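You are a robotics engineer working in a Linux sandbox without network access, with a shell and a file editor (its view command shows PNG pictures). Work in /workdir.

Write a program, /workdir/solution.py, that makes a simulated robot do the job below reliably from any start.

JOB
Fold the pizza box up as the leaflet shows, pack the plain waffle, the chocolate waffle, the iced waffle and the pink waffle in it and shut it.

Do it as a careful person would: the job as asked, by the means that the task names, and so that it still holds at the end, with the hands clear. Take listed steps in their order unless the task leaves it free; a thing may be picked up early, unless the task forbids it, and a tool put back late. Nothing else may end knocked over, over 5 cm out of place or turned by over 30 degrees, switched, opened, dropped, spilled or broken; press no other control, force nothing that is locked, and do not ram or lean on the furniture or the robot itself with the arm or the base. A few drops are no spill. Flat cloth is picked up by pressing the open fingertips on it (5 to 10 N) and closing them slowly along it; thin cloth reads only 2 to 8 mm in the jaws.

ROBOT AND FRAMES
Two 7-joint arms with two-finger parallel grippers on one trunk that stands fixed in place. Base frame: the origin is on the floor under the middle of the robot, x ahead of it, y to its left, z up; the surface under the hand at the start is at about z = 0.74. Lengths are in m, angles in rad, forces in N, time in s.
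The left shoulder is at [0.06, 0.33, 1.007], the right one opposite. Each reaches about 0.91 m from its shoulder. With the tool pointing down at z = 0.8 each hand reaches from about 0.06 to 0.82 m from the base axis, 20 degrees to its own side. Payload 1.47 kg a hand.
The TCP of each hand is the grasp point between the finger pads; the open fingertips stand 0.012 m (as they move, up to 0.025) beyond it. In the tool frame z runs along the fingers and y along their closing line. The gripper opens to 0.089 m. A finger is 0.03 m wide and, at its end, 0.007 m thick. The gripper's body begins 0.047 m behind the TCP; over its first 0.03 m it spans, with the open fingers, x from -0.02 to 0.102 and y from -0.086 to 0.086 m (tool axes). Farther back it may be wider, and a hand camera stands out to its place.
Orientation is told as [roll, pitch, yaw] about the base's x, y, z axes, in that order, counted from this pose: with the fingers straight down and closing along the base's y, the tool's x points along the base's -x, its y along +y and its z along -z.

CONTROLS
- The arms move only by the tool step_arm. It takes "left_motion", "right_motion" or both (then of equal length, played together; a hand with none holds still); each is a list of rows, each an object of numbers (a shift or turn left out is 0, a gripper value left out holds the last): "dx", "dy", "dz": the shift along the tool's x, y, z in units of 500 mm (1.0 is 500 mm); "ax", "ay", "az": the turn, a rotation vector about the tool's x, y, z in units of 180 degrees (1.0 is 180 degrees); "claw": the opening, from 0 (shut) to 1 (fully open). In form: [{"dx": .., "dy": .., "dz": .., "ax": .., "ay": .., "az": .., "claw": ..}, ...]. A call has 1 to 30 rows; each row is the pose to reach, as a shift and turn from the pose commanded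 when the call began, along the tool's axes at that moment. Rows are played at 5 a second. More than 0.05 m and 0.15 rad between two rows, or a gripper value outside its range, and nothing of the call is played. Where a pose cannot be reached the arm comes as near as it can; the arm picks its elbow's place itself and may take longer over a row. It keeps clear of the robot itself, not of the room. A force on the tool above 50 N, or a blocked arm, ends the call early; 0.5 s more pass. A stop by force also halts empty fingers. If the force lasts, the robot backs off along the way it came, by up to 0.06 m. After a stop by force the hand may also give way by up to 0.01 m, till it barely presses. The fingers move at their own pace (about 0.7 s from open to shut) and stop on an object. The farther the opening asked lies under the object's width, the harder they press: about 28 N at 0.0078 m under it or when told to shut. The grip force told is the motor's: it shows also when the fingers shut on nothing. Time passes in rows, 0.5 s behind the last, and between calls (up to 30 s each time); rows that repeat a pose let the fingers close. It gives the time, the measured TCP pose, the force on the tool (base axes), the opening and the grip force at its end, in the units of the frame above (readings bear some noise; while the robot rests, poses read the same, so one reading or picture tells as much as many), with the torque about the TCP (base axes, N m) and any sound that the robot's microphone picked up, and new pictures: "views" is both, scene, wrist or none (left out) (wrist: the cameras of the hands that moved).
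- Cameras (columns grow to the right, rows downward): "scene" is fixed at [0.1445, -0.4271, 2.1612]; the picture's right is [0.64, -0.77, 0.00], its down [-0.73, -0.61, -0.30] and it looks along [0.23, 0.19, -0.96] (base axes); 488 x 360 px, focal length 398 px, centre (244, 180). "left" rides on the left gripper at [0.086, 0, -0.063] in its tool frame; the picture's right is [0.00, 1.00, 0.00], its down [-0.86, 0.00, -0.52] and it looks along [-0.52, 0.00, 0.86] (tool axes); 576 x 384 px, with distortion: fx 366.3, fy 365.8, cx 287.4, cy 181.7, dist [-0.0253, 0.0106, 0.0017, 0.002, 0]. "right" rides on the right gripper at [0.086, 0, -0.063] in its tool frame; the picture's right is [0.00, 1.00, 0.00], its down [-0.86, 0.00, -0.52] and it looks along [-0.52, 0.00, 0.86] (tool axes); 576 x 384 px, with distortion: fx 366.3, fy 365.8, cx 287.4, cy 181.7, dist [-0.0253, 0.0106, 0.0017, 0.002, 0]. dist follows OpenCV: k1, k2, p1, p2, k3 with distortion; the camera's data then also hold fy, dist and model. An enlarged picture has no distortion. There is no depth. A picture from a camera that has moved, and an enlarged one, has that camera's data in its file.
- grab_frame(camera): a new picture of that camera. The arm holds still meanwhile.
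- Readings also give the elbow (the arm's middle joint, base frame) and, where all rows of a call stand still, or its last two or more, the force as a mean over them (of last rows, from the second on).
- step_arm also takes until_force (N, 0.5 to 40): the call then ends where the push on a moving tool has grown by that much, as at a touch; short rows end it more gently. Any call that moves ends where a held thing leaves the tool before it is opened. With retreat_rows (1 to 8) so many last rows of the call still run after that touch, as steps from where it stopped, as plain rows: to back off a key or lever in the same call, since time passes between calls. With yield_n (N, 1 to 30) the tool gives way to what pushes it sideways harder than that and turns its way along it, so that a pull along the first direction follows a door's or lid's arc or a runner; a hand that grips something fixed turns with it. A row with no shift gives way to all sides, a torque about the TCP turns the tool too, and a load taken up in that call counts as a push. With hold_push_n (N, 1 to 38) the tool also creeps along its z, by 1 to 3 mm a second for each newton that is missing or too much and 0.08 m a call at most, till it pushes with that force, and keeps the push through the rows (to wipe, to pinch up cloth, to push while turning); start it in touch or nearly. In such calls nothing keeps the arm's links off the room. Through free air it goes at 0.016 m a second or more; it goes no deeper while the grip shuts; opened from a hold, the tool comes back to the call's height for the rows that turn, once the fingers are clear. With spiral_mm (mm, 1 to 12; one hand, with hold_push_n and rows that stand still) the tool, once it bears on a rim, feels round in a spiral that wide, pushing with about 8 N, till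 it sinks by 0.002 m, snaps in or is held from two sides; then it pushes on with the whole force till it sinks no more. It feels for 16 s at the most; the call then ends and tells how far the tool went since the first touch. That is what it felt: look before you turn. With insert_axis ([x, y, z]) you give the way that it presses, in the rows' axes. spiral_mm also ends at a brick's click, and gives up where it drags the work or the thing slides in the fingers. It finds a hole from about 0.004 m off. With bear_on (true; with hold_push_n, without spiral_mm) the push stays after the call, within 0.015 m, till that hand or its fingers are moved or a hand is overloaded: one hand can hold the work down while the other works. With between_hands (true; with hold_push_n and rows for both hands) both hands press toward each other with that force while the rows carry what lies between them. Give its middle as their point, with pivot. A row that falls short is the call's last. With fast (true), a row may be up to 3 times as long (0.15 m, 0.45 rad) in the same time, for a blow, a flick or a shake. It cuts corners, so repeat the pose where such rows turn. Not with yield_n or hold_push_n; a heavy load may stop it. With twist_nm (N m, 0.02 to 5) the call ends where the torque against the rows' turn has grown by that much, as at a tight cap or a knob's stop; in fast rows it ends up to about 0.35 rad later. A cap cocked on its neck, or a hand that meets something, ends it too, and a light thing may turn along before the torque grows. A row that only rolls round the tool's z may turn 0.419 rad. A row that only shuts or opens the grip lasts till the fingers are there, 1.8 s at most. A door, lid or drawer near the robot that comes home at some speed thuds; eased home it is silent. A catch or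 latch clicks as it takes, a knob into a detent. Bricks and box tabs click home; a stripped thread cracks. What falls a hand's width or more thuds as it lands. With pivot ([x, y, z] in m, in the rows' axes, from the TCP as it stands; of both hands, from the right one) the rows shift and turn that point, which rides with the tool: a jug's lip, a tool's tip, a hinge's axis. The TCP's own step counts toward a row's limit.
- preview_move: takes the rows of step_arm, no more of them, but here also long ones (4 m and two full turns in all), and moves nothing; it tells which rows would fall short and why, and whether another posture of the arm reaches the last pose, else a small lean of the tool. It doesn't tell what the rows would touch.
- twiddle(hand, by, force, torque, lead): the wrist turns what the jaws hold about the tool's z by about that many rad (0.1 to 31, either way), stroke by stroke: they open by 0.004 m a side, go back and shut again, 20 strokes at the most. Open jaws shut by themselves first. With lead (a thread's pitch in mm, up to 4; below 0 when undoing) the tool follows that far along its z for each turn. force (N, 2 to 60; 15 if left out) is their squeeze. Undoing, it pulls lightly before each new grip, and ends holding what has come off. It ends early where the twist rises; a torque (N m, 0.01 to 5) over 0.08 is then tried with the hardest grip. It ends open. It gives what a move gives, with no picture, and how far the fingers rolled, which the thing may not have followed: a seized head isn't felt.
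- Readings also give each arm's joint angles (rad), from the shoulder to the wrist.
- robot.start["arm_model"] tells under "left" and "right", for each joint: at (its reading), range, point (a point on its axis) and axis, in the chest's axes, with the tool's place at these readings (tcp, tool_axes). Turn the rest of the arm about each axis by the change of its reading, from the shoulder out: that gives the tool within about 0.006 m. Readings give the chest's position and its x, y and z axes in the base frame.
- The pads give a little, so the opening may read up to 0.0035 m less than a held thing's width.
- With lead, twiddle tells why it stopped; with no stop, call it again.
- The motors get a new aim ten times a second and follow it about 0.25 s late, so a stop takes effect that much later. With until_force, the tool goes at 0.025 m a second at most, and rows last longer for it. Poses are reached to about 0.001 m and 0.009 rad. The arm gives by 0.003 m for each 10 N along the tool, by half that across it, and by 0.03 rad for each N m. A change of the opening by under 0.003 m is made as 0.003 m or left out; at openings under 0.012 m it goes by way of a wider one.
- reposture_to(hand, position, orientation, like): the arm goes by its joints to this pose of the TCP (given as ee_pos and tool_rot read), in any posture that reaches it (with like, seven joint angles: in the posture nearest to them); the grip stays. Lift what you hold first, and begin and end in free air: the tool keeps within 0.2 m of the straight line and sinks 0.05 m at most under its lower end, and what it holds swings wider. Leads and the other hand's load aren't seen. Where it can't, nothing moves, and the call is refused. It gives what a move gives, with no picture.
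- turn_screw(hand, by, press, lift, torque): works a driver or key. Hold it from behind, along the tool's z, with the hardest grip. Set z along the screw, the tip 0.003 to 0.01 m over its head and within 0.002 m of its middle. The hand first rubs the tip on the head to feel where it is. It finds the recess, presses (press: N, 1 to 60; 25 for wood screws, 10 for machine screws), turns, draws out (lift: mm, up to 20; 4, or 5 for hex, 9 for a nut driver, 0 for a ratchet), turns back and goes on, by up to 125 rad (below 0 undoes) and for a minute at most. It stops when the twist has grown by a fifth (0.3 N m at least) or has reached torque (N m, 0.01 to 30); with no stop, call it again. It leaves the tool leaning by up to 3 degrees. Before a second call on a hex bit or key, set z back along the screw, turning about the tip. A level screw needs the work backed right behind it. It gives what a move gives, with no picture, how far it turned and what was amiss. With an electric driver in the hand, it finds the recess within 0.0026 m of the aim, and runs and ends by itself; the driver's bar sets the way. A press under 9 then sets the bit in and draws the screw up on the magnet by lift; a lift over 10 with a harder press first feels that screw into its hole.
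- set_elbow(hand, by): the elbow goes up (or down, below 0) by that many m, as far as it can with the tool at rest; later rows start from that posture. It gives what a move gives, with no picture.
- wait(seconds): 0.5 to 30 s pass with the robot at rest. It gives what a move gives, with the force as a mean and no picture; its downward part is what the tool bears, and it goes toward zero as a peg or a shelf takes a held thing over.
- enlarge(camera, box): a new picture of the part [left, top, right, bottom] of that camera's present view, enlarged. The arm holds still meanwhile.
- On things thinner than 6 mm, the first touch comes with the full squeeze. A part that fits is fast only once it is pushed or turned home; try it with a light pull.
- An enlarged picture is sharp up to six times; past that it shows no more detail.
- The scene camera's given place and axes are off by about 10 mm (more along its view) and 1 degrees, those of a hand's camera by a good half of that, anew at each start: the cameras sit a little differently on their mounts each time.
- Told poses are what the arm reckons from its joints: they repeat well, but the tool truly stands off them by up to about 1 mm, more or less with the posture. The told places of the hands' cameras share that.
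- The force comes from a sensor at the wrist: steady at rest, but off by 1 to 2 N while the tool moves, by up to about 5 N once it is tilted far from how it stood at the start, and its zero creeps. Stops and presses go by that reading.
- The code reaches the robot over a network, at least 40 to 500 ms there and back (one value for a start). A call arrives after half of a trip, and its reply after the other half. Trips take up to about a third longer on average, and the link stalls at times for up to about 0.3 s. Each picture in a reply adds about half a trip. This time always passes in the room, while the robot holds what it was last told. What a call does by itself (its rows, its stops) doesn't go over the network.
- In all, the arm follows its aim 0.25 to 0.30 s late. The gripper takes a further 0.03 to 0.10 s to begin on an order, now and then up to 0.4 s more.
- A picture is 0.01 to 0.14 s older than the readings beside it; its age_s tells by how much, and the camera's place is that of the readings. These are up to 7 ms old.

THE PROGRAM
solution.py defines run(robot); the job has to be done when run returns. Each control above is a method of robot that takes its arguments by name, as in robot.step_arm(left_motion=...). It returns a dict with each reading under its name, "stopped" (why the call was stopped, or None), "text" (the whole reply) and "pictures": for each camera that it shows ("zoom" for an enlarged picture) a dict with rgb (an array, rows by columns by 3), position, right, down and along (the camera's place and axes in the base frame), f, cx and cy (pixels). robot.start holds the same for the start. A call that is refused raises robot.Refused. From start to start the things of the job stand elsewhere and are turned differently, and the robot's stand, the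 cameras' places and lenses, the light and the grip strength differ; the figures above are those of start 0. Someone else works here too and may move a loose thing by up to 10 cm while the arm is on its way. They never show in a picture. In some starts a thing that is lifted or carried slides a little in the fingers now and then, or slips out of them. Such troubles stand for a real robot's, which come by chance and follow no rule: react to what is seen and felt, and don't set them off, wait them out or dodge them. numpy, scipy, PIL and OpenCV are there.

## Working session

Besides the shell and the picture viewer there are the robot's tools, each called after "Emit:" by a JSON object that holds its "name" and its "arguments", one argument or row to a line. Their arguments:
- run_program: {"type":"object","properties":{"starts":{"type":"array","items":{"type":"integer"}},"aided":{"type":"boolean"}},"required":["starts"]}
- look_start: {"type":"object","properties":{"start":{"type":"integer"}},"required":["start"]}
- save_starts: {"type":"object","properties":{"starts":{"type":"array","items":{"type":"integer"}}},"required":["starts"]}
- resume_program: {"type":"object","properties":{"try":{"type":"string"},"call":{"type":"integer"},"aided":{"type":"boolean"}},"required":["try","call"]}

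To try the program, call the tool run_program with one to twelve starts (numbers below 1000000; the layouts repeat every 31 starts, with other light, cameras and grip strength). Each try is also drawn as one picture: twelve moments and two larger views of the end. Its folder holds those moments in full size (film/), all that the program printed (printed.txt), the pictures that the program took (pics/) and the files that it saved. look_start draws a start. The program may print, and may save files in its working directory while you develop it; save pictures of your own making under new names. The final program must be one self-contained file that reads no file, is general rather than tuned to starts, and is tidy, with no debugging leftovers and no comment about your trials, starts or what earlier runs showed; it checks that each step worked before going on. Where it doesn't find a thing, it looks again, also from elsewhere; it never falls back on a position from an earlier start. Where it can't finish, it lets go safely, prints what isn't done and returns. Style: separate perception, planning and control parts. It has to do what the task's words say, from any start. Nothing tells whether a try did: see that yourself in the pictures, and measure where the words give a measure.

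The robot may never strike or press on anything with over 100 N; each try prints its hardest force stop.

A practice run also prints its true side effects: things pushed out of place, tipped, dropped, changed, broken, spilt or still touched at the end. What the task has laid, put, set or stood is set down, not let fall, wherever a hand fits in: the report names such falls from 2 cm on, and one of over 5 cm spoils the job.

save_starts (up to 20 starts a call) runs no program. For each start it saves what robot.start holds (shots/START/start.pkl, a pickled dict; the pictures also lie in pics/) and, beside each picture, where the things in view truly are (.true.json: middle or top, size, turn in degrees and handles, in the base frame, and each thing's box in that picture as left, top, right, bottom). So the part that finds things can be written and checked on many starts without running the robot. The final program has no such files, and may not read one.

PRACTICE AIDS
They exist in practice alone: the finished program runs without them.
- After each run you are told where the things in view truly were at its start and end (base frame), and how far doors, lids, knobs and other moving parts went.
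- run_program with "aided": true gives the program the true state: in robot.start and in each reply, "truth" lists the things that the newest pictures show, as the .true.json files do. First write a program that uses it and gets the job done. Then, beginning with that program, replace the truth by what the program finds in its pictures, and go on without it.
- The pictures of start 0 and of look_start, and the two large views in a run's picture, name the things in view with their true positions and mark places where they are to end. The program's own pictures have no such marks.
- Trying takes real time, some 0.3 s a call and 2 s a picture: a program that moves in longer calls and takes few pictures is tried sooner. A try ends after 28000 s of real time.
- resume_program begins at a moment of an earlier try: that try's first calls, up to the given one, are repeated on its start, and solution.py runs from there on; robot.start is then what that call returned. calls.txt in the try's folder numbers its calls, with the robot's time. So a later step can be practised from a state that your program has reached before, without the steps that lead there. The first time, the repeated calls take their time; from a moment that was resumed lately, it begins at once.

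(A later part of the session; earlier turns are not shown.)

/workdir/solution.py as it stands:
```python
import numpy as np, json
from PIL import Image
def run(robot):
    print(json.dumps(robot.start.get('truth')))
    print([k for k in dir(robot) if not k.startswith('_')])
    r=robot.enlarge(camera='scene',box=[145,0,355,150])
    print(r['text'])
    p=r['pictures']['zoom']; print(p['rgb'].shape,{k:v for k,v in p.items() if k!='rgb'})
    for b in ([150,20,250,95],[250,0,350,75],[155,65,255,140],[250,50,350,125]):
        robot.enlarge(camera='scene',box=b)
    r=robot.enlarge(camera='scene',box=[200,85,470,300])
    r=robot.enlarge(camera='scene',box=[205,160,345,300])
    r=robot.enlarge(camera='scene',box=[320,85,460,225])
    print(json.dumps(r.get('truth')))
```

Emit:
{"name": "run_program", "arguments": {
  "starts": [9],
  "aided": true
}}

```text
start 9: the program ran to its end; ended at 1 s after 8 calls; force stops 0; side effects: none; picture: runs/004_start9/film.png
truly, at the start (base frame, m): pizza box middle [0.61, -0.249, 0.741], turned -175.0 degrees; plain waffle middle [0.855, 0.036, 0.757], turned -14.0 degrees; pizza box inside top [0.61, -0.251, 0.743], turned -175.0 degrees; chocolate waffle middle [0.771, 0.062, 0.757], turned -19.0 degrees; iced waffle middle [0.892, 0.156, 0.757], turned -21.0 degrees; pink waffle middle [0.808, 0.182, 0.757], turned -15.0 degrees; pizza box right side middle [0.484, -0.26, 0.741], turned to 0.0 degrees (shut 90.0, open 0.0); pizza box right front ear middle [0.473, -0.128, 0.741], turned to -0.0 degrees (shut 90.0, open 0.0); waffle board middle [0.831, 0.109, 0.744], turned -17.0 degrees; pizza box inner wall middle [0.594, -0.065, 0.741], turned to 0.0 degrees (shut 90.0, open 0.0); pizza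 box right back ear middle [0.496, -0.39, 0.741], turned to 0.0 degrees (shut 90.0, open 0.0); pizza box wall top middle [0.596, -0.092, 0.741], turned to 0.0 degrees (shut 90.0, open 0.0); pizza box front wall middle [0.598, -0.119, 0.741], turned to -0.0 degrees (shut 90.0, open 0.0); pizza box back wall middle [0.621, -0.38, 0.741], turned to -0.0 degrees (shut 90.0, open 0.0); pizza box left front ear middle [0.723, -0.107, 0.741], turned to -0.0 degrees (shut 90.0, open 0.0)
truly, at the end (base frame, m): pizza box middle [0.61, -0.249, 0.741], turned -175.0 degrees; plain waffle middle [0.855, 0.036, 0.757], turned -14.0 degrees; pizza box inside top [0.61, -0.251, 0.743], turned -175.0 degrees; chocolate waffle middle [0.771, 0.062, 0.757], turned -19.0 degrees; iced waffle middle [0.892, 0.156, 0.757], turned -21.0 degrees; pink waffle middle [0.808, 0.182, 0.757], turned -15.0 degrees; pizza box right side middle [0.484, -0.26, 0.741], turned to 0.0 degrees (shut 90.0, open 0.0); pizza box right front ear middle [0.473, -0.128, 0.741], turned to -0.0 degrees (shut 90.0, open 0.0); waffle board middle [0.831, 0.109, 0.744], turned -17.0 degrees; pizza box inner wall middle [0.594, -0.065, 0.741], turned to 0.0 degrees (shut 90.0, open 0.0); pizza box right back ear middle [0.496, -0.39, 0.741], turned to 0.0 degrees (shut 90.0, open 0.0); pizza box wall top middle [0.596, -0.092, 0.741], turned to 0.0 degrees (shut 90.0, open 0.0); pizza box front wall middle [0.598, -0.119, 0.741], turned to -0.0 degrees (shut 90.0, open 0.0); pizza box back wall middle [0.621, -0.38, 0.741], turned to -0.0 degrees (shut 90.0, open 0.0); pizza box left front ear middle [0.723, -0.107, 0.741], turned to -0.0 degrees (shut 90.0, open 0.0)
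truly, parts that move: pizza box right side turns from 90 (shut) to 0 (open) degrees: 0 at the start, 0 to 0 on the way, 0 at the end; pizza box right front ear turns from 90 (shut) to 0 (open) degrees: -0 at the start, -0 to -0 on the way, -0 at the end; pizza box inner wall turns from 90 (shut) to 0 (open) degrees: 0 at the start, 0 to 0 on the way, 0 at the end; pizza box right back ear turns from 90 (shut) to 0 (open) degrees: 0 at the start, 0 to 0 on the way, 0 at the end; pizza box wall top turns from 90 (shut) to 0 (open) degrees: 0 at the start, 0 to 0 on the way, 0 at the end; pizza box front wall turns from 90 (shut) to 0 (open) degrees: -0 at the start, -0 to -0 on the way, -0 at the end; pizza box back wall turns from 90 (shut) to 0 (open) degrees: -0 at the start, -0 to -0 on the way, -0 at the end; pizza box left front ear turns from 90 (shut) to 0 (open) degrees: -0 at the start, -0 to -0 on the way, -0 at the end
 -175.0, "tilt": 0, "foot_top_z": [0.74, 0.743]}, {"name": "plain waffle", "centre": [0.855, 0.036, 0.757], "size": [0.052, 0.078, 0.019], "yaw": -14.0, "tilt": 0, "foot_top_z": [0.748, 0.767]}, {"name": "pizza box inside", "top": [0.61, -0.251, 0.743], "size": [0.176, 0.176], "yaw": -175.0}, {"name": "chocolate waffle", "centre": [0.771, 0.062, 0.757], "size": [0.052, 0.078, 0.019], "yaw": -19.0, "tilt": 0, "foot_top_z": [0.748, 0.767]}, {"name": "iced waffle", "centre": [0.892, 0.156, 0.757], "size": [0.052, 0.078, 0.019], "yaw": -21.0, "tilt": 0, "foot_top_z": [0.748, 0.767]}, {"name": "pink waffle", "centre": [0.808, 0.182, 0.757], "size": [0.052, 0.078, 0.019], "yaw": -15.0, "tilt": 0, "foot_top_z": [0.748, 0.767]}, {"name": "pizza box right side", "centre": [0.484, -0.26, 0.741], "moves": "turns", "axis": [-0.09, 1.0, 0.0], "pivot": [0.509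, -0.258, 0.741], "now": 0.0, "shut_open": [90.0, 0.0]}, {"name": "pizza box right front ear", "centre": [0.473, -0.128, 0.741], "handles": [[0.476, -0.105, 0.741]], "moves": "turns", "axis": [1.0, 0.09, 0.0], "pivot": [0.475, -0.157, 0.741], "now": -0.0, "shut_open": [90.0, 0.0]}, {"name": "waffle board", "centre": [0.831, 0.109, 0.744], "size": [0.185, 0.27, 0.008], "yaw": -17.0, "tilt": 0, "foot_top_z": [0.74, 0.748]}, {"name": "pizza box inner wall", "centre": [0.594, -0.065, 0.741], "handles": [[0.592, -0.05, 0.741]], "moves": "turns", "axis": [1.0, 0.09, 0.0], "pivot": [0.596, -0.089, 0.741], "now": 0.0, "shut_open": [90.0, 0.0]}, {"name": "pizza box right back ear", "centre": [0.496, -0.39, 0.741], "handles": [[0.502, -0.41, 0.741]], "moves": "turns", "axis": [-1.0, -0.09, 0.0], "pivot": [0.493, -0.363, 0.741], "now": 0.0, "shut_open": [90.0, 0.0]}, {"name": "pizza box wall top", "centre": [0.596, -0.092, 0.741], "moves": "turns", "axis": [1.0, 0.09, 0.0], "pivot": [0.596, -0.095, 0.741], "now": 0.0, "shut_open": [90.0, 0.0]}, {"name": "pizza box front wall", "centre": [0.598, -0.119, 0.741], "moves": "turns", "axis": [1.0, 0.09, 0.0], "pivot": [0.601, -0.143, 0.741], "now": -0.0, "shut_open": [90.0, 0.0]}, {"name": "pizza box back wall", "centre": [0.621, -0.38, 0.741], "moves": "turns", "axis": [-1.0, -0.09, 0.0], "pivot": [0.619, -0.356, 0.741], "now": -0.0, "shut_open": [90.0, 0.0]}, {"name": "pizza box left front ear", "centre": [0.723, -0.107, 0.741], "handles": [[0.712, -0.085, 0.741]], "moves": "turns", "axis": [1.0, 0.09, 0.0], "pivot": [0.727, -0.136, 0.741], "now": -0.0, "shut_open": [90.0, 0.0]}]
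```

```bash
cd /workdir/runs/004_start9; ls -R . | head -50; cat calls.txt; cut -c1-600 printed.txt | head -40
```

```text
.:
calls.txt
film
film.png
pics
printed.txt
solution.py

./film:
00_0s.png
01_0s.png
02_0s.png
03_0s.png
04_0s.png
05_0s.png
06_1s.png
07_1s.png
08_1s.png
09_1s.png
10_1s.png
11_1s.png

./pics:
000_left.json
000_left.png
000_right.json
000_right.png
000_scene.json
000_scene.png
001_zoom.json
001_zoom.png
002_zoom.json
002_zoom.png
003_zoom.json
003_zoom.png
004_zoom.json
004_zoom.png
005_zoom.json
005_zoom.png
006_zoom.json
006_zoom.png
007_zoom.json
007_zoom.png
008_zoom.json
008_zoom.png
1 0.1 s enlarge
2 0.1 s enlarge
3 0.2 s enlarge
4 0.3 s enlarge
5 0.4 s enlarge
6 0.5 s enlarge
7 0.6 s enlarge
8 0.6 s enlarge
[{"name": "pizza box", "centre": [0.61, -0.249, 0.741], "size": [0.203, 0.213, 0.003], "yaw": -175.0, "tilt": 0, "foot_top_z": [0.74, 0.743]}, {"name": "plain waffle", "centre": [0.855, 0.036, 0.757], "size": [0.052, 0.078, 0.019], "yaw": -14.0, "tilt": 0, "foot_top_z": [0.748, 0.767]}, {"name": "pizza box inside", "top": [0.61, -0.251, 0.743], "size": [0.176, 0.176], "yaw": -175.0}, {"name": "chocolate waffle", "centre": [0.771, 0.062, 0.757], "size": [0.052, 0.078, 0.019], "yaw": -19.0, "tilt": 0, "foot_top_z": [0.748, 0.767]}, {"name": "iced waffle", "centre": [0.892, 0.156, 0.757], "size":
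['Refused', 'start']
2.32 times; it has an f, cx and cy of its own
(360, 488, 3) {'position': array([0.4301, 0.0134, 1.7831]), 'right': array([-0.4877, -0.873 ,  0.    ]), 'down': array([-0.8293,  0.4633, -0.3125]), 'along': array([ 0.2728, -0.1524, -0.9499]), 'f': 1051.3, 'cx': 230.1, 'cy': 418.3, 'age_s': 0.05}
[{"name": "pizza box", "centre": [0.61, -0.249, 0.741], "size": [0.203, 0.213, 0.003], "yaw": -175.0, "tilt": 0, "foot_top_z": [0.74, 0.743]}, {"name": "plain waffle", "centre": [0.855, 0.036, 0.757], "size": [0.052, 0.078, 0.019], "yaw": -14.0, "tilt": 0, "foot_top_z": [0.748, 0.767]}, {"name": "pizza box inside", "top": [0.61, -0.251, 0.743], "size": [0.176, 0.176], "yaw": -175.0}, {"name": "chocolate waffle", "centre": [0.771, 0.062, 0.757], "size": [0.052, 0.078, 0.019], "yaw": -19.0, "tilt": 0, "foot_top_z": [0.748, 0.767]}, {"name": "iced waffle", "centre": [0.892, 0.156, 0.757], "size":
```

```bash
cd /workdir; cat > tmp/tile.py <<'E'
import sys,cv2,numpy as np
# usage: tile.py out cols scale files...
out,cols,sc=sys.argv[1],int(sys.argv[2]),float(sys.argv[3]); fs=sys.argv[4:]
ims=[cv2.imread(f) for f in fs]
ims=[cv2.resize(i,None,fx=sc,fy=sc,interpolation=cv2.INTER_CUBIC if sc>1 else cv2.INTER_AREA) for i in ims]
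H=max(i.shape[0] for i in ims);W=max(i.shape[1] for i in ims)
rows=(len(ims)+cols-1)//cols
M=np.zeros((H*rows,W*cols,3),np.uint8)
for k,(i,f) in enumerate(zip(ims,fs)):
    cv2.putText(i,f.split('/')[-1][:-4],(3,14),0,0.5,(0,255,0),1)
    M[k//cols*H:k//cols*H+i.shape[0],k%cols*W:k%cols*W+i.shape[1]]=i
cv2.imwrite(out,M)
E
python3 tmp/tile.py tmp/a.png 2 1.6 runs/004_start9/pics/00[2-5]_zoom.png; python3 tmp/tile.py tmp/b.png 2 1.6 runs/004_start9/pics/00[1678]_zoom.png
```

```text
(no output)
```

View /workdir/tmp/a.png

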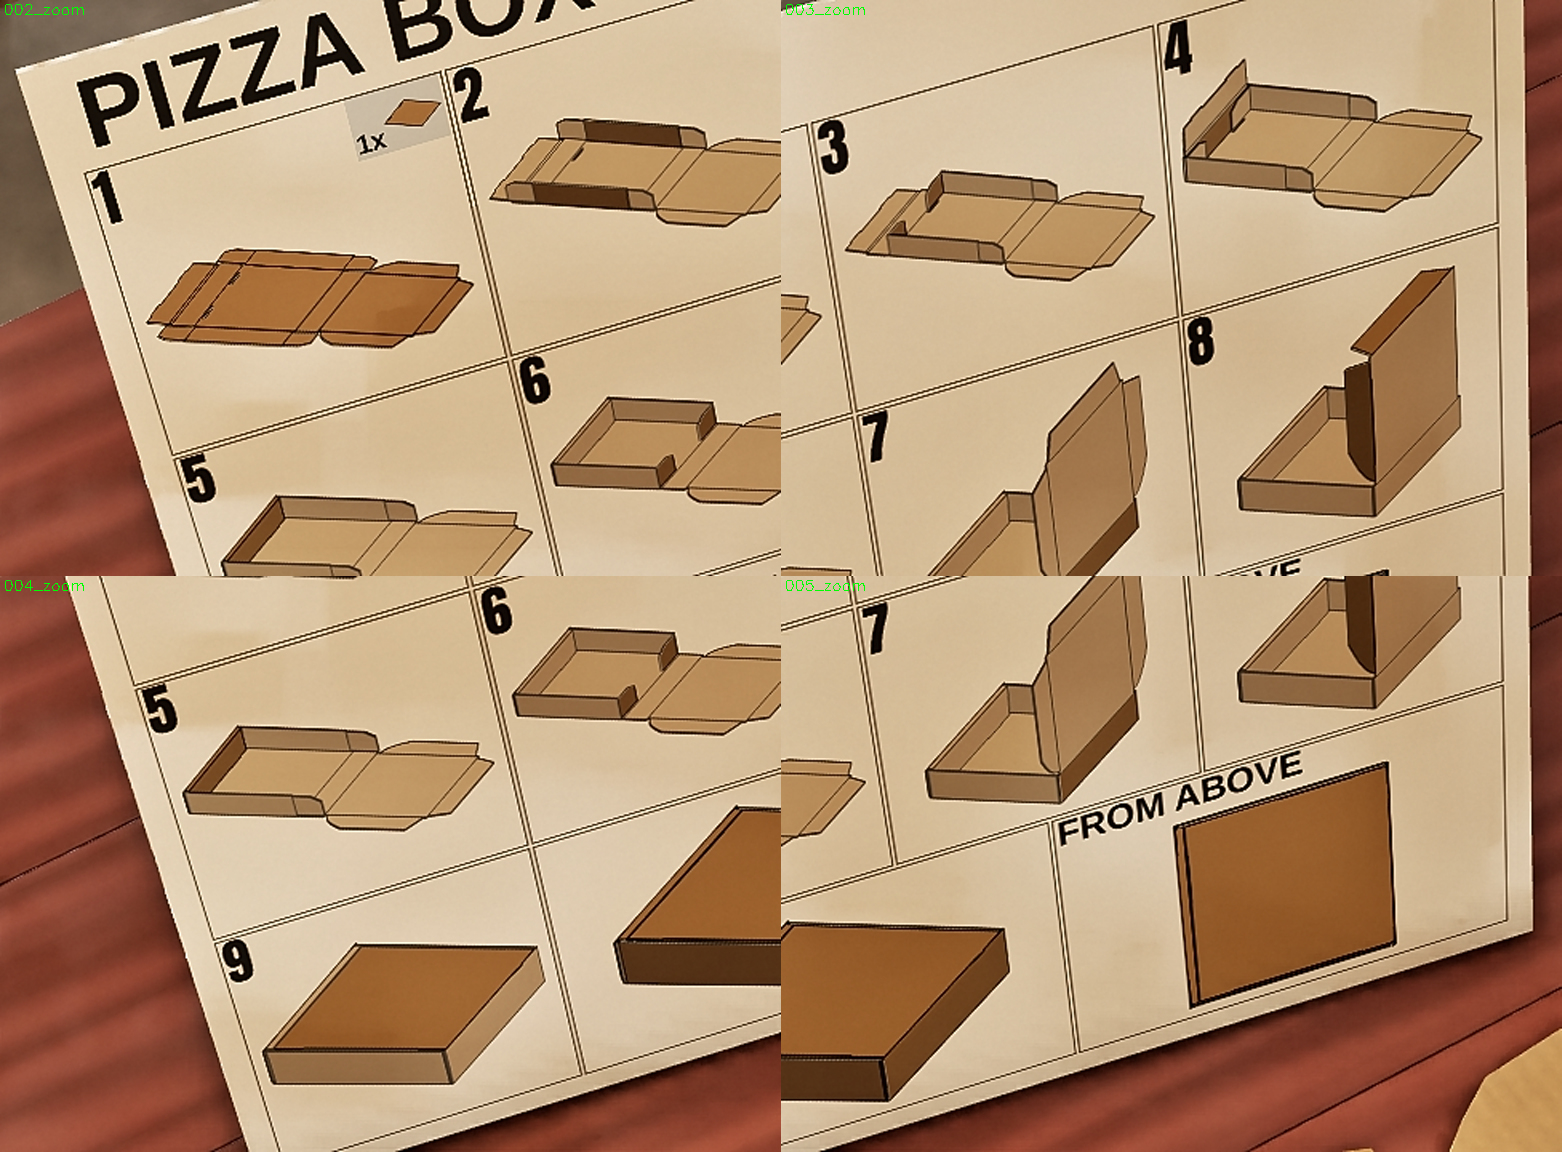

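View /workdir/tmp/b.png

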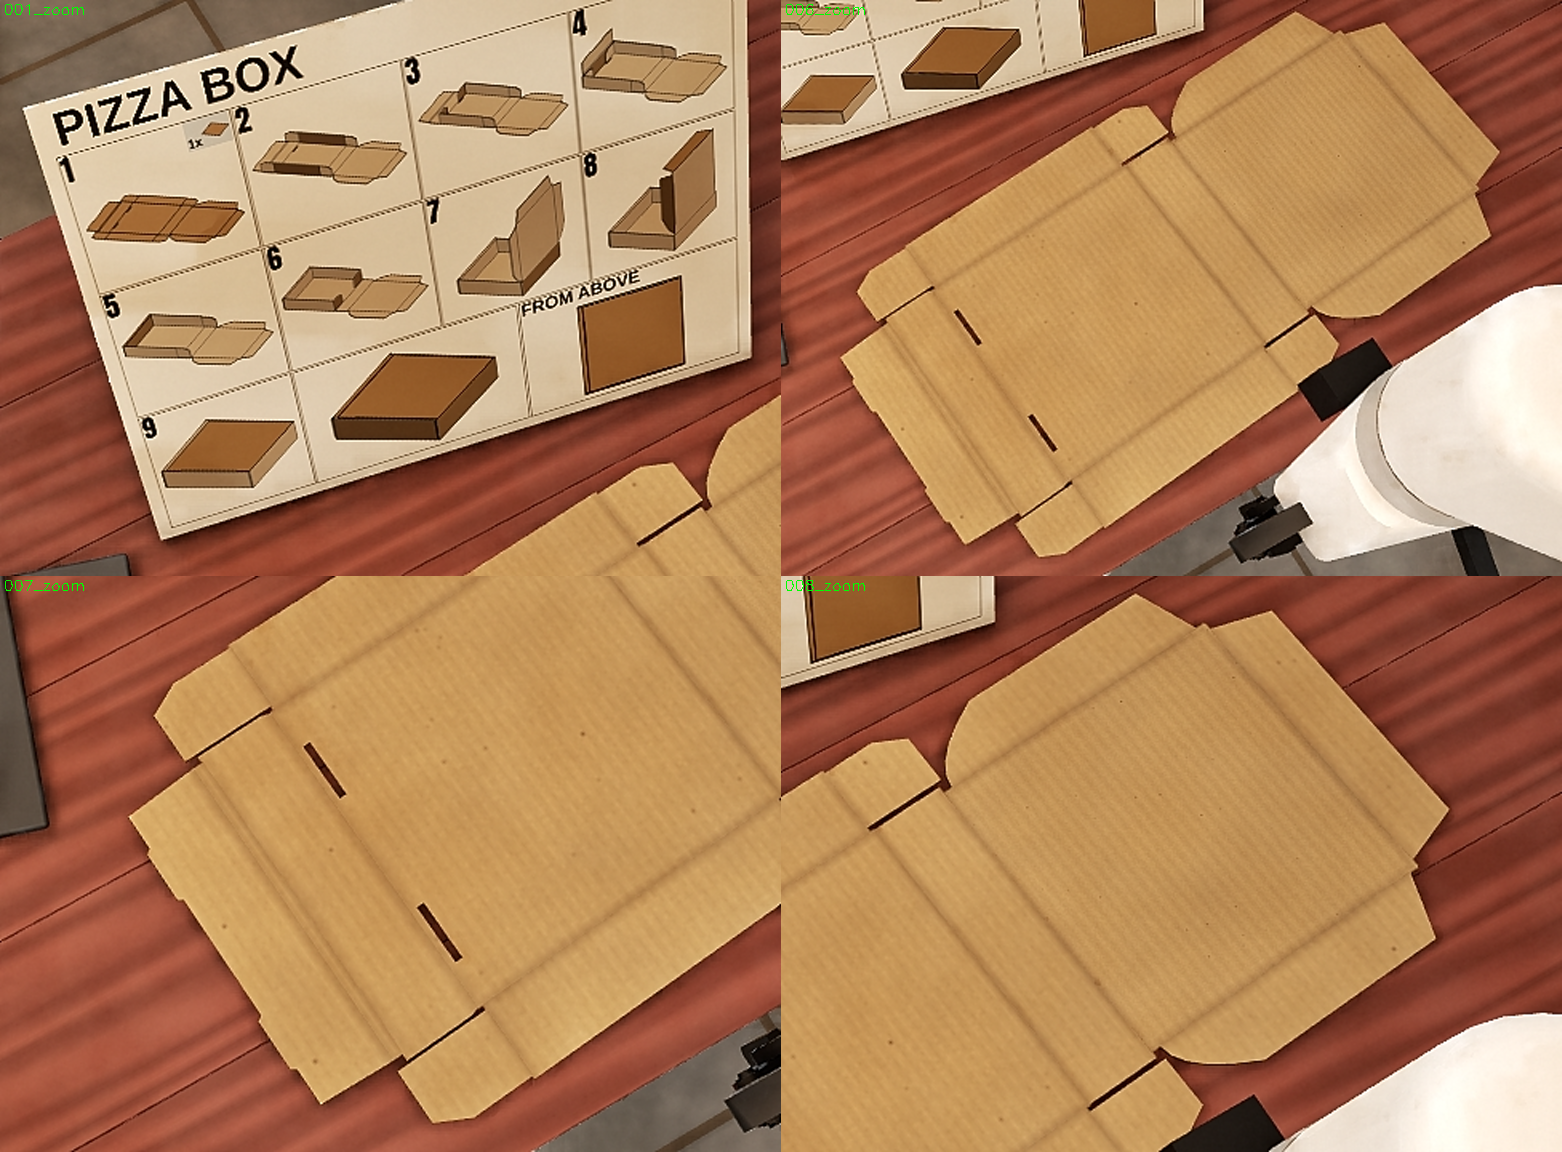

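```bash
cd /workdir; python3 -c "import mujoco" ; python3 -c "import matplotlib"; python3 -c "import numba"; which gcc g++ cc; python3 --version; cat > tmp/geo.py <<'E'
import json,numpy as np,collections
D=collections.defaultdict(list)
for i in range(31):
    th={}
    for c in ['scene','left','right']:
        for t in json.load(open(f'shots/{i}/pics/000_{c}.true.json'))['things']: th[t['name']]=t
    b=th['pizza box']; c=np.array(b['centre'][:2])
    # refine yaw from the pivots
    ps=np.radians(b['yaw']-180)
    if 'pizza box front wall' in th and 'pizza box back wall' in th:
        d=np.array(th['pizza box front wall']['pivot'][:2])-th['pizza box back wall']['pivot'][:2]
        ps2=np.arctan2(-d[0],d[1]); ps=ps+0.5*((ps2-ps+np.pi)%(2*np.pi)-np.pi)
    R=np.array([[np.cos(ps),np.sin(ps)],[-np.sin(ps),np.cos(ps)]])
    for n,t in th.items():
        if not n.startswith('pizza box '): continue
        for k in ('centre','pivot','top'):
            if k in t: D[n,k].append(R@(np.array(t[k][:2])-c))
        if 'handles' in t: D[n,'handle'].append(R@(np.array(t['handles'][0][:2])-c))
        if 'shut_open' in t: D[n,'so'].append(np.array(t['shut_open'])/1000)
for k in sorted(D): print(k,len(D[k]),np.round(np.mean(D[k],0)*1000,1),np.round(np.std(D[k],0)*1000,1))
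E
python3 tmp/geo.py
```

```text
Python 3.13.15
('pizza box back wall', 'centre') 29 [  -0.2 -130.7] [0.4 0.4]
('pizza box back wall', 'pivot') 29 [-1.000e-01 -1.066e+02] [0.5 0.5]
('pizza box back wall', 'so') 29 [90.  0.] [0. 0.]
('pizza box front wall', 'centre') 31 [  0.  130.9] [0.6 0.5]
('pizza box front wall', 'pivot') 31 [  0.  106.7] [0.5 0.4]
('pizza box front wall', 'so') 31 [90.  0.] [0. 0.]
('pizza box inner wall', 'centre') 29 [1.000e-01 1.851e+02] [0.7 0.4]
('pizza box inner wall', 'handle') 29 [2.000e-01 2.008e+02] [0.9 0.4]
('pizza box inner wall', 'pivot') 29 [1.000e-01 1.614e+02] [0.7 0.5]
('pizza box inner wall', 'so') 29 [90.  0.] [0. 0.]
('pizza box inside', 'top') 31 [-0.  -1.7] [0.5 0.5]
('pizza box left back ear', 'centre') 8 [ 125.5 -130.2] [0.8 0.4]
('pizza box left back ear', 'handle') 8 [ 115.7 -150.7] [0.6 0.6]
('pizza box left back ear', 'pivot') 8 [ 126.4 -103.1] [0.6 0.3]
('pizza box left back ear', 'so') 8 [90.  0.] [0. 0.]
('pizza box left front ear', 'centre') 16 [125.6 132.3] [0.7 0.6]
('pizza box left front ear', 'handle') 16 [116.  154.8] [0.6 0.5]
('pizza box left front ear', 'pivot') 16 [126.4 103. ] [0.5 0.6]
('pizza box left front ear', 'so') 16 [90.  0.] [0. 0.]
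('pizza box left side', 'centre') 22 [125.7  -0. ] [0.4 0.5]
('pizza box left side', 'pivot') 22 [ 1.016e+02 -1.000e-01] [0.4 0.5]
('pizza box left side', 'so') 22 [90.  0.] [0. 0.]
('pizza box lid', 'centre') 9 [ 1.000e-01 -2.562e+02] [0.8 0.4]
('pizza box lid', 'pivot') 9 [-1.000e-01 -1.546e+02] [0.5 0.3]
('pizza box lid', 'so') 9 [90.  0.] [0. 0.]
('pizza box right back ear', 'centre') 29 [-125.6 -130.1] [0.6 0.6]
('pizza box right back ear', 'handle') 29 [-121.3 -150.5] [0.6 0.5]
('pizza box right back ear', 'pivot') 29 [-126.4 -103.1] [0.6 0.6]
('pizza box right back ear', 'so') 29 [90.  0.] [0. 0.]
('pizza box right front ear', 'centre') 30 [-125.5  132.5] [0.7 0.5]
('pizza box right front ear', 'handle') 30 [-121.1  155.2] [0.8 0.6]
('pizza box right front ear', 'pivot') 30 [-126.1  103.2] [0.6 0.6]
('pizza box right front ear', 'so') 30 [90.  0.] [0. 0.]
('pizza box right lid wing', 'centre') 15 [-116.1 -259.5] [0.7 0.4]
('pizza box right lid wing', 'handle') 15 [-129.1 -270. ] [0.6 0.5]
('pizza box right lid wing', 'pivot') 15 [ -97.2 -256.2] [0.5 0.4]
('pizza box right lid wing', 'so') 15 [90.  0.] [0. 0.]
('pizza box right side', 'centre') 31 [-125.6    0.2] [0.4 0.6]
('pizza box right side', 'pivot') 31 [-1.015e+02  1.000e-01] [0.4 0.5]
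('pizza box right side', 'so') 31 [90.  0.] [0. 0.]
('pizza box wall top', 'centre') 31 [1.000e-01 1.582e+02] [0.7 0.4]
('pizza box wall top', 'pivot') 31 [1.000e-01 1.546e+02] [0.7 0.4]
('pizza box wall top', 'so') 31 [90.  0.] [0. 0.]Traceback (most recent call last):
  File "<string>", line 1, in <module>
    import matplotlib
ModuleNotFoundError: No module named 'matplotlib'
Traceback (most recent call last):
  File "<string>", line 1, in <module>
    import numba
ModuleNotFoundError: No module named 'numba'
which: no gcc in (/usr/local/sbin:/usr/local/bin:/usr/sbin:/usr/bin:/sbin:/bin)
which: no g++ in (/usr/local/sbin:/usr/local/bin:/usr/sbin:/usr/bin:/sbin:/bin)
which: no cc in (/usr/local/sbin:/usr/local/bin:/usr/sbin:/usr/bin:/sbin:/bin)
```

```bash
cd /workdir; mkdir -p dev; cat > dev/base.py <<'E'
import json
import numpy as np
from scipy.spatial.transform import Rotation as Rot

R0 = np.diag([-1.0, 1.0, -1.0])
def rx(a): return Rot.from_rotvec([a, 0, 0]).as_matrix()
def ry(a): return Rot.from_rotvec([0, a, 0]).as_matrix()
def rz(a): return Rot.from_rotvec([0, 0, a]).as_matrix()
def rvec(R): return Rot.from_matrix(R).as_rotvec()
def rmat(v): return Rot.from_rotvec(v).as_matrix()
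def unit(v):
    v = np.asarray(v, float); return v / np.linalg.norm(v)
def rpy_to_R(r): return rz(r[2]) @ ry(r[1]) @ rx(r[0]) @ R0
def R_to_rpy(R): return Rot.from_matrix(R @ R0).as_euler('xyz')
D = np.pi / 180

class Rig:
    def __init__(s, robot):
        s.robot = robot; s.last = robot.start; s.cmd = {}; s.claw = {}; s.n = 0
        for h in ('left', 'right'):
            s.cmd[h] = s.pose(h); s.claw[h] = min(1, s.last[h + '_opening'] / 0.0887)
    def pose(s, h): return np.array(s.last[h + '_ee_pos']), rpy_to_R(s.last[h + '_tool_rot'])
    def force(s, h): return np.array(s.last[h + '_ft_force'])
    def path(s, h, wps, step=0.04, turn=0.13):
        p, R = s.cmd[h]; c = s.claw[h]; out = []
        for w in wps:
            q = p if w[0] is None else np.array(w[0], float); S = R if w[1] is None else w[1]
            d = w[2] if len(w) > 2 and w[2] is not None else c
            v = rvec(R.T @ S)
            n = max(1, int(np.ceil(max(np.linalg.norm(q - p) / step, np.linalg.norm(v) / turn) - 1e-6)))
            for k in range(1, n + 1):
                t = k / n; out.append((p + (q - p) * t, R @ rmat(v * t), c + (d - c) * t))
            p, R, c = q, S, d
        return out
    def rows(s, h, poses):
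        p, R = s.cmd[h]; out = []
        for q, S, c in poses:
            d = R.T @ (q - p) / 0.5; a = rvec(R.T @ S) / np.pi
            out.append(dict(dx=d[0], dy=d[1], dz=d[2], ax=a[0], ay=a[1], az=a[2], claw=float(np.clip(c, 0, 1))))
        return [{k: float(v) for k, v in r.items()} for r in out]
    def play(s, plans, views=None, **kw):
        n = max(len(v) for v in plans.values())
        plans = {h: v + [v[-1]] * (n - len(v)) for h, v in plans.items()}
        for i in range(0, n, 30):
            args = {h + '_motion': s.rows(h, v[i:i + 30]) for h, v in plans.items()}
            if views and i + 30 >= n: args['views'] = views
            r = s.last = s.robot.step_arm(**args, **kw); s.n += 1
            for h, v in plans.items():
                e = v[i:i + 30][-1]; s.claw[h] = e[2]
                s.cmd[h] = s.pose(h) if r['stopped'] else (e[0], e[1])
            if r['stopped']:
                print('  stopped:', r['stopped']); break
        return r
    def go(s, step=0.04, turn=0.13, views=None, left=None, right=None, **kw):
        plans = {h: s.path(h, w, step, turn) for h, w in (('left', left), ('right', right)) if w}
        return s.play(plans, views, **kw)
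    def show(s, tag=''):
        t = f'[{s.n}] {tag} t={s.last["time_s"]}'
        for h in ('left', 'right'):
            p, R = s.pose(h)
            t += f' | {h[0]} p={np.round(p,4)} e={np.round((p-s.cmd[h][0])*1000,1)} F={s.force(h)} o={s.last[h+"_opening"]}'
        print(t)
    def zoom(s, cam, pt, half):
        """enlarge round the base-frame point, half = half height in px"""
        if cam == 'scene': c = s.robot.start['pictures']['scene'] if 'scene' in s.robot.start.get('pictures', {}) else s.scene; W, H = 488, 360
        else:
            p, R = s.pose(cam); W, H = 576, 384
            c = dict(position=p + R @ [0.086, 0, -0.063], right=R @ [0, 1, 0], down=R @ [-.856, 0, -.517], along=R @ [-.517, 0, .856], f=366, cx=287, cy=182)
        d = np.array(pt) - c['position']; z = d @ c['along']
        x = c['cx'] + c['f'] * (d @ c['right']) / z; y = c['cy'] + c['f'] * (d @ c['down']) / z
        hw = half * W / H
        x = np.clip(x, hw, W - hw); y = np.clip(y, half, H - half)
        r = s.robot.enlarge(camera=cam, box=[int(x - hw), int(y - half), int(x + hw), int(y + half)]); s.n += 1
        return r
def box_frame(truth):
    b = [t for t in truth if t['name'] == 'pizza box'][0]
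    return np.array([b['centre'][0], b['centre'][1], 0.74]), rz((b['yaw'] - 180) * D)
def toolR(z, x):
    z = unit(z); x = unit(np.array(x, float) - z * (np.array(x, float) @ z)); return np.column_stack([x, np.cross(z, x), z])
E
cat > dev/e1.py <<'E'
def run(robot):
    g = Rig(robot); o, B = box_frame(robot.start['truth'])
    W = lambda u, v, z: o + B @ np.array([u, v, z])
    # top views with the right camera looking straight down
    Rd = B @ ry(31.1 * D) @ R0
    for v in (0.1, -0.08, -0.28):
        cam = W(0, v, 0.33)
        r = g.go(right=[(cam - Rd @ [0.086, 0, -0.063], Rd)], left=[([0.4, 0.4, 1.05], R0)], views='wrist'); g.show()
        print(r['pictures']['right']['along'])
        print(json.dumps([t for t in r['truth'] if 'lid' in t['name']]))
    # the left camera looks at the right gripper
    P = np.array([0.45, -0.05, 1.0])
    Rl = toolR([0, -0.856, -0.517], [0, 0, -1]) 
    Rl = toolR([0, -0.856, 0.517-1.0], [0, 0, 1]) 
    # camera axis level along -y:  along = -0.517 x + 0.856 z
    Rl = toolR([0, -0.856, -0.517], [0, 0.517, -0.856])
    cam = P + [0, 0.25, 0.04]
    g.go(right=[(P, R0)]); g.show()
    g.go(left=[(cam - Rl @ [0.086, 0, -0.063], Rl)], views='both'); g.show()
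    for yaw in (0, -90, -45):
        for c in (1, 0.5, 0):
            if yaw == -45 and c == 0.5: continue
            g.go(right=[(P, rz(yaw * D) @ R0, c)] * 4); g.show(f'yaw {yaw} claw {c}')
            robot.grab_frame(camera='left'); g.n += 1
            g.zoom('left', P + [0, 0, 0.005], 70)
            if yaw == 0: robot.grab_frame(camera='right'); g.n += 1
    print(g.last['text'])
E
cat > mk.sh <<'E'
#!/bin/bash
cd /workdir; cat "$@" > solution.py; python3 -m py_compile solution.py
E
chmod +x mk.sh; ./mk.sh dev/base.py dev/e1.py
```

```text
(no output)
```

Emit:
{"name": "run_program", "arguments": {
  "starts": [21],
  "aided": true
}}

```text
start 21: the program ran to its end; ended at 40 s after 32 calls; force stops 0; side effects: none; picture: runs/005_start21/film.png
truly, at the start (base frame, m): pizza box middle [0.503, -0.113, 0.741], turned 180.0 degrees; plain waffle middle [0.554, 0.261, 0.757], turned 6.0 degrees; pizza box inside top [0.503, -0.115, 0.743], turned 180.0 degrees; chocolate waffle middle [0.466, 0.256, 0.757], turned 1.0 degrees; iced waffle middle [0.547, 0.386, 0.757], turned -1.0 degrees; pink waffle middle [0.459, 0.381, 0.757], turned 5.0 degrees; pizza box right front ear middle [0.378, 0.02, 0.741], turned to -0.0 degrees (shut 90.0, open 0.0); waffle board middle [0.506, 0.321, 0.744], turned 3.0 degrees; pizza box right side middle [0.378, -0.113, 0.741], turned to 0.0 degrees (shut 90.0, open 0.0); pizza box front wall middle [0.503, 0.018, 0.741], turned to -0.0 degrees (shut 90.0, open 0.0); pizza box wall top middle [0.503, 0.045, 0.741], turned to 0.0 degrees (shut 90.0, open 0.0); pizza box inner wall middle [0.503, 0.072, 0.741], turned to 0.0 degrees (shut 90.0, open 0.0); pizza box right back ear middle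 [0.378, -0.243, 0.741], turned to 0.0 degrees (shut 90.0, open 0.0); pizza box back wall middle [0.503, -0.244, 0.741], turned to -0.0 degrees (shut 90.0, open 0.0); pizza box left front ear middle [0.629, 0.02, 0.741], turned to -0.0 degrees (shut 90.0, open 0.0); pizza box left side middle [0.629, -0.113, 0.741], turned to 0.0 degrees (shut 90.0, open 0.0)
truly, at the end (base frame, m): pizza box middle [0.503, -0.113, 0.741], turned 180.0 degrees; plain waffle middle [0.554, 0.261, 0.757], turned 6.0 degrees; pizza box inside top [0.503, -0.115, 0.743], turned 180.0 degrees; chocolate waffle middle [0.466, 0.256, 0.757], turned 1.0 degrees; iced waffle middle [0.547, 0.386, 0.757], turned -1.0 degrees; pizza box right side middle [0.378, -0.113, 0.741], turned to 0.0 degrees (shut 90.0, open 0.0); pizza box front wall middle [0.503, 0.018, 0.741], turned to -0.0 degrees (shut 90.0, open 0.0); pizza box right front ear middle [0.378, 0.02, 0.741], turned to -0.0 degrees (shut 90.0, open 0.0); pizza box wall top middle [0.503, 0.045, 0.741], turned to 0.0 degrees (shut 90.0, open 0.0); pizza box inner wall middle [0.503, 0.072, 0.741], turned to 0.0 degrees (shut 90.0, open 0.0); pizza box left side middle [0.629, -0.113, 0.741], turned to 0.0 degrees (shut 90.0, open 0.0); pizza box left front ear middle [0.629, 0.02, 0.741], turned to -0.0 degrees (shut 90.0, open 0.0); pizza box back wall middle [0.503, -0.244, 0.741], turned to -0.0 degrees (shut 90.0, open 0.0); pizza box right back ear middle [0.378, -0.243, 0.741], turned to 0.0 degrees (shut 90.0, open 0.0); waffle board middle [0.506, 0.321, 0.744], turned 3.0 degrees; pizza box left back ear middle [0.629, -0.243, 0.741], turned to 0.0 degrees (shut 90.0, open 0.0)
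truly, parts that move: pizza box right front ear turns from 90 (shut) to 0 (open) degrees: -0 at the start, -0 to -0 on the way, -0 at the end; pizza box right side turns from 90 (shut) to 0 (open) degrees: 0 at the start, 0 to 0 on the way, 0 at the end; pizza box front wall turns from 90 (shut) to 0 (open) degrees: -0 at the start, -0 to -0 on the way, -0 at the end; pizza box wall top turns from 90 (shut) to 0 (open) degrees: 0 at the start, 0 to 0 on the way, 0 at the end; pizza box inner wall turns from 90 (shut) to 0 (open) degrees: 0 at the start, 0 to 0 on the way, 0 at the end; pizza box right back ear turns from 90 (shut) to 0 (open) degrees: 0 at the start, 0 to 0 on the way, 0 at the end; pizza box back wall turns from 90 (shut) to 0 (open) degrees: -0 at the start, -0 to -0 on the way, -0 at the end; pizza box left front ear turns from 90 (shut) to 0 (open) degrees: -0 at the start, -0 to -0 on the way, -0 at the end
.1 -0.2  0.2] o=0.0889
[5]  t=13.3 | l p=[0.4389 0.1691 1.0755] e=[-11.1  67.5  -5.5] F=[-0.7  0.5  0.2] o=0.0889 | r p=[ 0.4447 -0.0523  1.0006] e=[-5.3 -2.3  0.6] F=[0. 0. 0.] o=0.0889
[6] yaw 0 claw 1 t=15.9 | l p=[0.4383 0.1692 1.0755] e=[-11.7  67.6  -5.5] F=[-0.9  0.1 -0.1] o=0.0889 | r p=[ 0.4439 -0.0511  1.0006] e=[-6.1 -1.1  0.6] F=[0.1 0.  0. ] o=0.0889
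[10] yaw 0 claw 0.5 t=19.0 | l p=[0.4383 0.1692 1.0755] e=[-11.7  67.6  -5.5] F=[-1.   0.1 -0.1] o=0.0889 | r p=[ 0.444  -0.0512  1.0006] e=[-6.  -1.2  0.6] F=[ 0.1 -0.1  0. ] o=0.0448
[14] yaw 0 claw 0 t=22.2 | l p=[0.4383 0.1693 1.0755] e=[-11.7  67.7  -5.5] F=[-0.7  0.2 -0.2] o=0.0889 | r p=[ 0.444  -0.0512  1.0006] e=[-6.  -1.2  0.6] F=[ 0.   0.  -0.1] o=0.0
[18] yaw -90 claw 1 t=27.3 | l p=[0.4384 0.1692 1.0755] e=[-11.6  67.6  -5.5] F=[-0.7  0.   0.1] o=0.0889 | r p=[ 0.444  -0.0511  1.0011] e=[-6.  -1.1  1.1] F=[ 0.3 -0.2  0.1] o=0.0889
[21] yaw -90 claw 0.5 t=30.1 | l p=[0.4383 0.1693 1.0755] e=[-11.7  67.7  -5.5] F=[-0.7  0.   0.2] o=0.0889 | r p=[ 0.444  -0.0511  1.0011] e=[-6.  -1.1  1.1] F=[ 0.3 -0.2  0.1] o=0.0448
[24] yaw -90 claw 0 t=32.9 | l p=[0.4383 0.1692 1.0755] e=[-11.7  67.6  -5.5] F=[-1.   0.2  0.3] o=0.0889 | r p=[ 0.444  -0.0511  1.0011] e=[-6.  -1.1  1.1] F=[ 0.3 -0.1  0. ] o=0.0
[27] yaw -45 claw 1 t=36.4 | l p=[0.4384 0.1692 1.0755] e=[-11.6  67.6  -5.5] F=[-0.9  0.   0. ] o=0.0889 | r p=[ 0.4439 -0.0514  1.0008] e=[-6.1 -1.4  0.8] F=[ 0.3 -0.1  0.2] o=0.0889
[30] yaw -45 claw 0 t=39.4 | l p=[0.4384 0.1692 1.0755] e=[-11.6  67.6  -5.5] F=[-0.8  0.2  0.1] o=0.0889 | r p=[ 0.444  -0.0514  1.0008] e=[-6.  -1.4  0.8] F=[ 0.3 -0.3  0. ] o=0.0
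time_s: 39.4
left_ee_pos: [0.4384, 0.1692, 1.0755]
left_tool_rot: [-0.22, -0.803, -1.059]
left_ft_force: [-0.8, 0.2, 0.1]
left_mean force: [-0.78, 0.06, 0.04]
left_ft_torque: [-0.01, -0.1, 0.07]
left_opening: 0.0889
left_grasp_force: 0.1
left_joint angles: [2.087, -2.018, -0.768, 2.323, -1.23, 1.63, -3.056]
left_elbow: [0.23, 0.5559, 0.9141]
right_ee_pos: [0.444, -0.0514, 1.0008]
right_tool_rot: [0.016, -0.012, -0.785]
right_ft_force: [0.3, -0.3, 0.0]
right_mean force: [0.28, -0.2, 0.07]
right_ft_torque: [0.04, 0.04, 0.0]
right_opening: 0.0
right_grasp_force: 23.1
right_joint angles: [-0.253, -0.03, 0.876, 1.969, 0.014, 1.175, -1.74]
right_elbow: [0.094, -0.2969, 1.3009]
right joints allow a turn about the tool's z of: [5.585, -1.222]
chest position: [0.0, -0.0001, 1.0071]
chest axes: [[1.0, 0.0, 0.0], [0.0, 1.0, 0.0], [0.0, 0.0, 1.0]]
```

```bash
cd /workdir/runs/005_start21; ls pics/*.png | tr '\n' ' '; head -12 printed.txt | cut -c1-1500; cd /workdir; python3 tmp/tile.py tmp/a.png 3 1 runs/005_start21/pics/00[1-5]_right.png runs/005_start21/pics/005_{left,scene}.png runs/005_start21/pics/008_zoom.png runs/005_start21/pics/016_zoom.png
```

```text
pics/000_left.png pics/000_right.png pics/000_scene.png pics/001_left.png pics/001_right.png pics/002_left.png pics/002_right.png pics/003_left.png pics/003_right.png pics/006_left.png pics/006_scene.png pics/008_left.png pics/009_zoom.png pics/010_right.png pics/013_left.png pics/014_zoom.png pics/015_right.png pics/017_left.png pics/018_zoom.png pics/019_right.png pics/022_left.png pics/023_zoom.png pics/025_left.png pics/026_zoom.png pics/029_left.png pics/030_zoom.png pics/032_left.png pics/033_zoom.png pics/036_left.png pics/037_zoom.png [1]  t=1.8 | l p=[0.3999 0.4002 1.0499] e=[-0.1  0.2 -0.1] F=[-0.1  0.3  0. ] o=0.0889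 | r p=[ 0.5389 -0.0141  0.9754] e=[-5.2 -1.1  3.8] F=[-0.3 -0.2  0.9] o=0.0889
[ 0.0228  0.0017 -0.9997]
[]
[2]  t=3.9 | l p=[0.4    0.4004 1.0497] e=[ 0.   0.4 -0.3] F=[0.6 0.2 0. ] o=0.0889 | r p=[ 0.5382 -0.1937  0.9741] e=[-5.9 -0.7  2.5] F=[ 0.1  0.  -0.1] o=0.0889
[ 0.0191  0.0026 -0.9998]
[{"name": "pizza box lid", "centre": [0.503, -0.369, 0.741], "moves": "turns", "axis": [-1.0, 0.0, 0.0], "pivot": [0.503, -0.267, 0.741], "now": 0.0, "shut_open": [90.0, 0.0]}, {"name": "pizza box left lid wing", "centre": [0.619, -0.372, 0.741], "handles": [[0.632, -0.383, 0.741]], "moves": "turns", "axis": [0.0, -1.0, 0.0], "pivot": [0.6, -0.369, 0.741], "now": 0.0, "shut_open": [90.0, 0.0]}, {"name": "pizza box right lid wing", "centre": [0.387, -0.372, 0.741], "handles": [[0.374, -0.383, 0.741]], "moves": "turns", "axis": [0.0, 1.0, 0.0], "pivot": [0.406, -0.369, 0.741], "now": 0.0, "shut_open": [90.0, 0.0]}]
[3]  t=6.7 | l p=[0.3999 0.4003 1.0498] e=[-0.1  0.3 -0.2] F=[0.6 0.3 0.2] o=0.0889 | r p=[ 0.5391 -0.3928  0.9741] e=[-5.   0.2  2.5] F=[ 0.1  0.  -0.1] o=0.0889
[ 0.0194 -0.0015 -0.9998]
[{"name": "pizza box lid", "centre": [0.503, -0.369, 0.741], "moves": "turns", "axis": [-1.0, 0.0, 0.0], "pivot": [0.503, -0.267, 0.741], "now": 0.0, "shut_open": [90.0, 0.0]}, {"name": "pizza box left lid wing", "centre": [0.619, -0.372, 0.741], "handles": [[0.632, -0.383, 0.741]], "moves": "turns", "axis": [0.0, -1.0, 0.0], "pivot": [0.6, -0.369, 0.741], "now": 0.0, "shut_open": [90.0, 0.0]}, {"name": "pizza box lid flap", "centre": [0.503, -0.49, 0.741], "handles": [[0.503, -0.502, 0.741]], "moves": "turns", "axis": [-1.0, 0.0, 0.0], "pivot": [0.503, -0.47, 0.741], "now": 0.0, "shut_open": [90.0, 0.0]}, {"name": "pizza box right lid wing", "centre": [0.387, -0.372, 0.741], "handles":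 [[0.374, -0.383, 0.741]], "moves": "turns", "axis": [0.0, 1.0, 0.0], "pivot": [0.406, -0.369, 0.741], "now": 0.0, "shut_open": [90.0, 0.0]}]
[4]  t=10.3 | l p=[0.3998 0.4003 1.0498] e=[-0.2  0.3 -0.2] F=[0.  0.1 0.1] o=0.0889 | r p=[ 0.4444 -0.0523  1.0004] e=[-5.6 -2.3  0.4] F=[-0.1 -0.2  0.2] o=0.0889
[5]  t=13.3 | l p=[0.4389 0.1691 1.0755] e=[-11.1  67.5  -5.5] F=[-0.7  0.5  0.2] o=0.0889 | r p=[ 0.4447 -0.0523  1.0006] e=[-5.3 -2.3  0.6] F=[0. 0. 0.] o=0.0889
[6] yaw 0 claw 1 t=15.9 | l p=[0.4383 0.1692 1.0755] e=[-11.7  67.6  -5.5] F=[-0.9  0.1 -0.1] o=0.0889 | r p=[ 0.4439 -0.0511  1.0006] e=[-6.1 -1.1  0.6] F=[0.1 0.  0. ] o=0.0889[ WARN:0@0.043] global loadsave.cpp:275 findDecoder imread_('runs/005_start21/pics/005_left.png'): can't open/read file: check file path/integrity
[ WARN:0@0.043] global loadsave.cpp:275 findDecoder imread_('runs/005_start21/pics/005_scene.png'): can't open/read file: check file path/integrity
[ WARN:0@0.043] global loadsave.cpp:275 findDecoder imread_('runs/005_start21/pics/008_zoom.png'): can't open/read file: check file path/integrity
[ WARN:0@0.043] global loadsave.cpp:275 findDecoder imread_('runs/005_start21/pics/016_zoom.png'): can't open/read file: check file path/integrity
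Traceback (most recent call last):
  File "/workdir/tmp/tile.py", line 5, in <module>
    ims=[cv2.resize(i,None,fx=sc,fy=sc,interpolation=cv2.INTER_CUBIC if sc>1 else cv2.INTER_AREA) for i in ims]
         ~~~~~~~~~~^^^^^^^^^^^^^^^^^^^^^^^^^^^^^^^^^^^^^^^^^^^^^^^^^^^^^^^^^^^^^^^^^^^^^^^^^^^^^^
cv2.error: OpenCV(4.12.0) /io/opencv/modules/imgproc/src/resize.cpp:4208: error: (-215:Assertion failed) !ssize.empty() in function 'resize'
```

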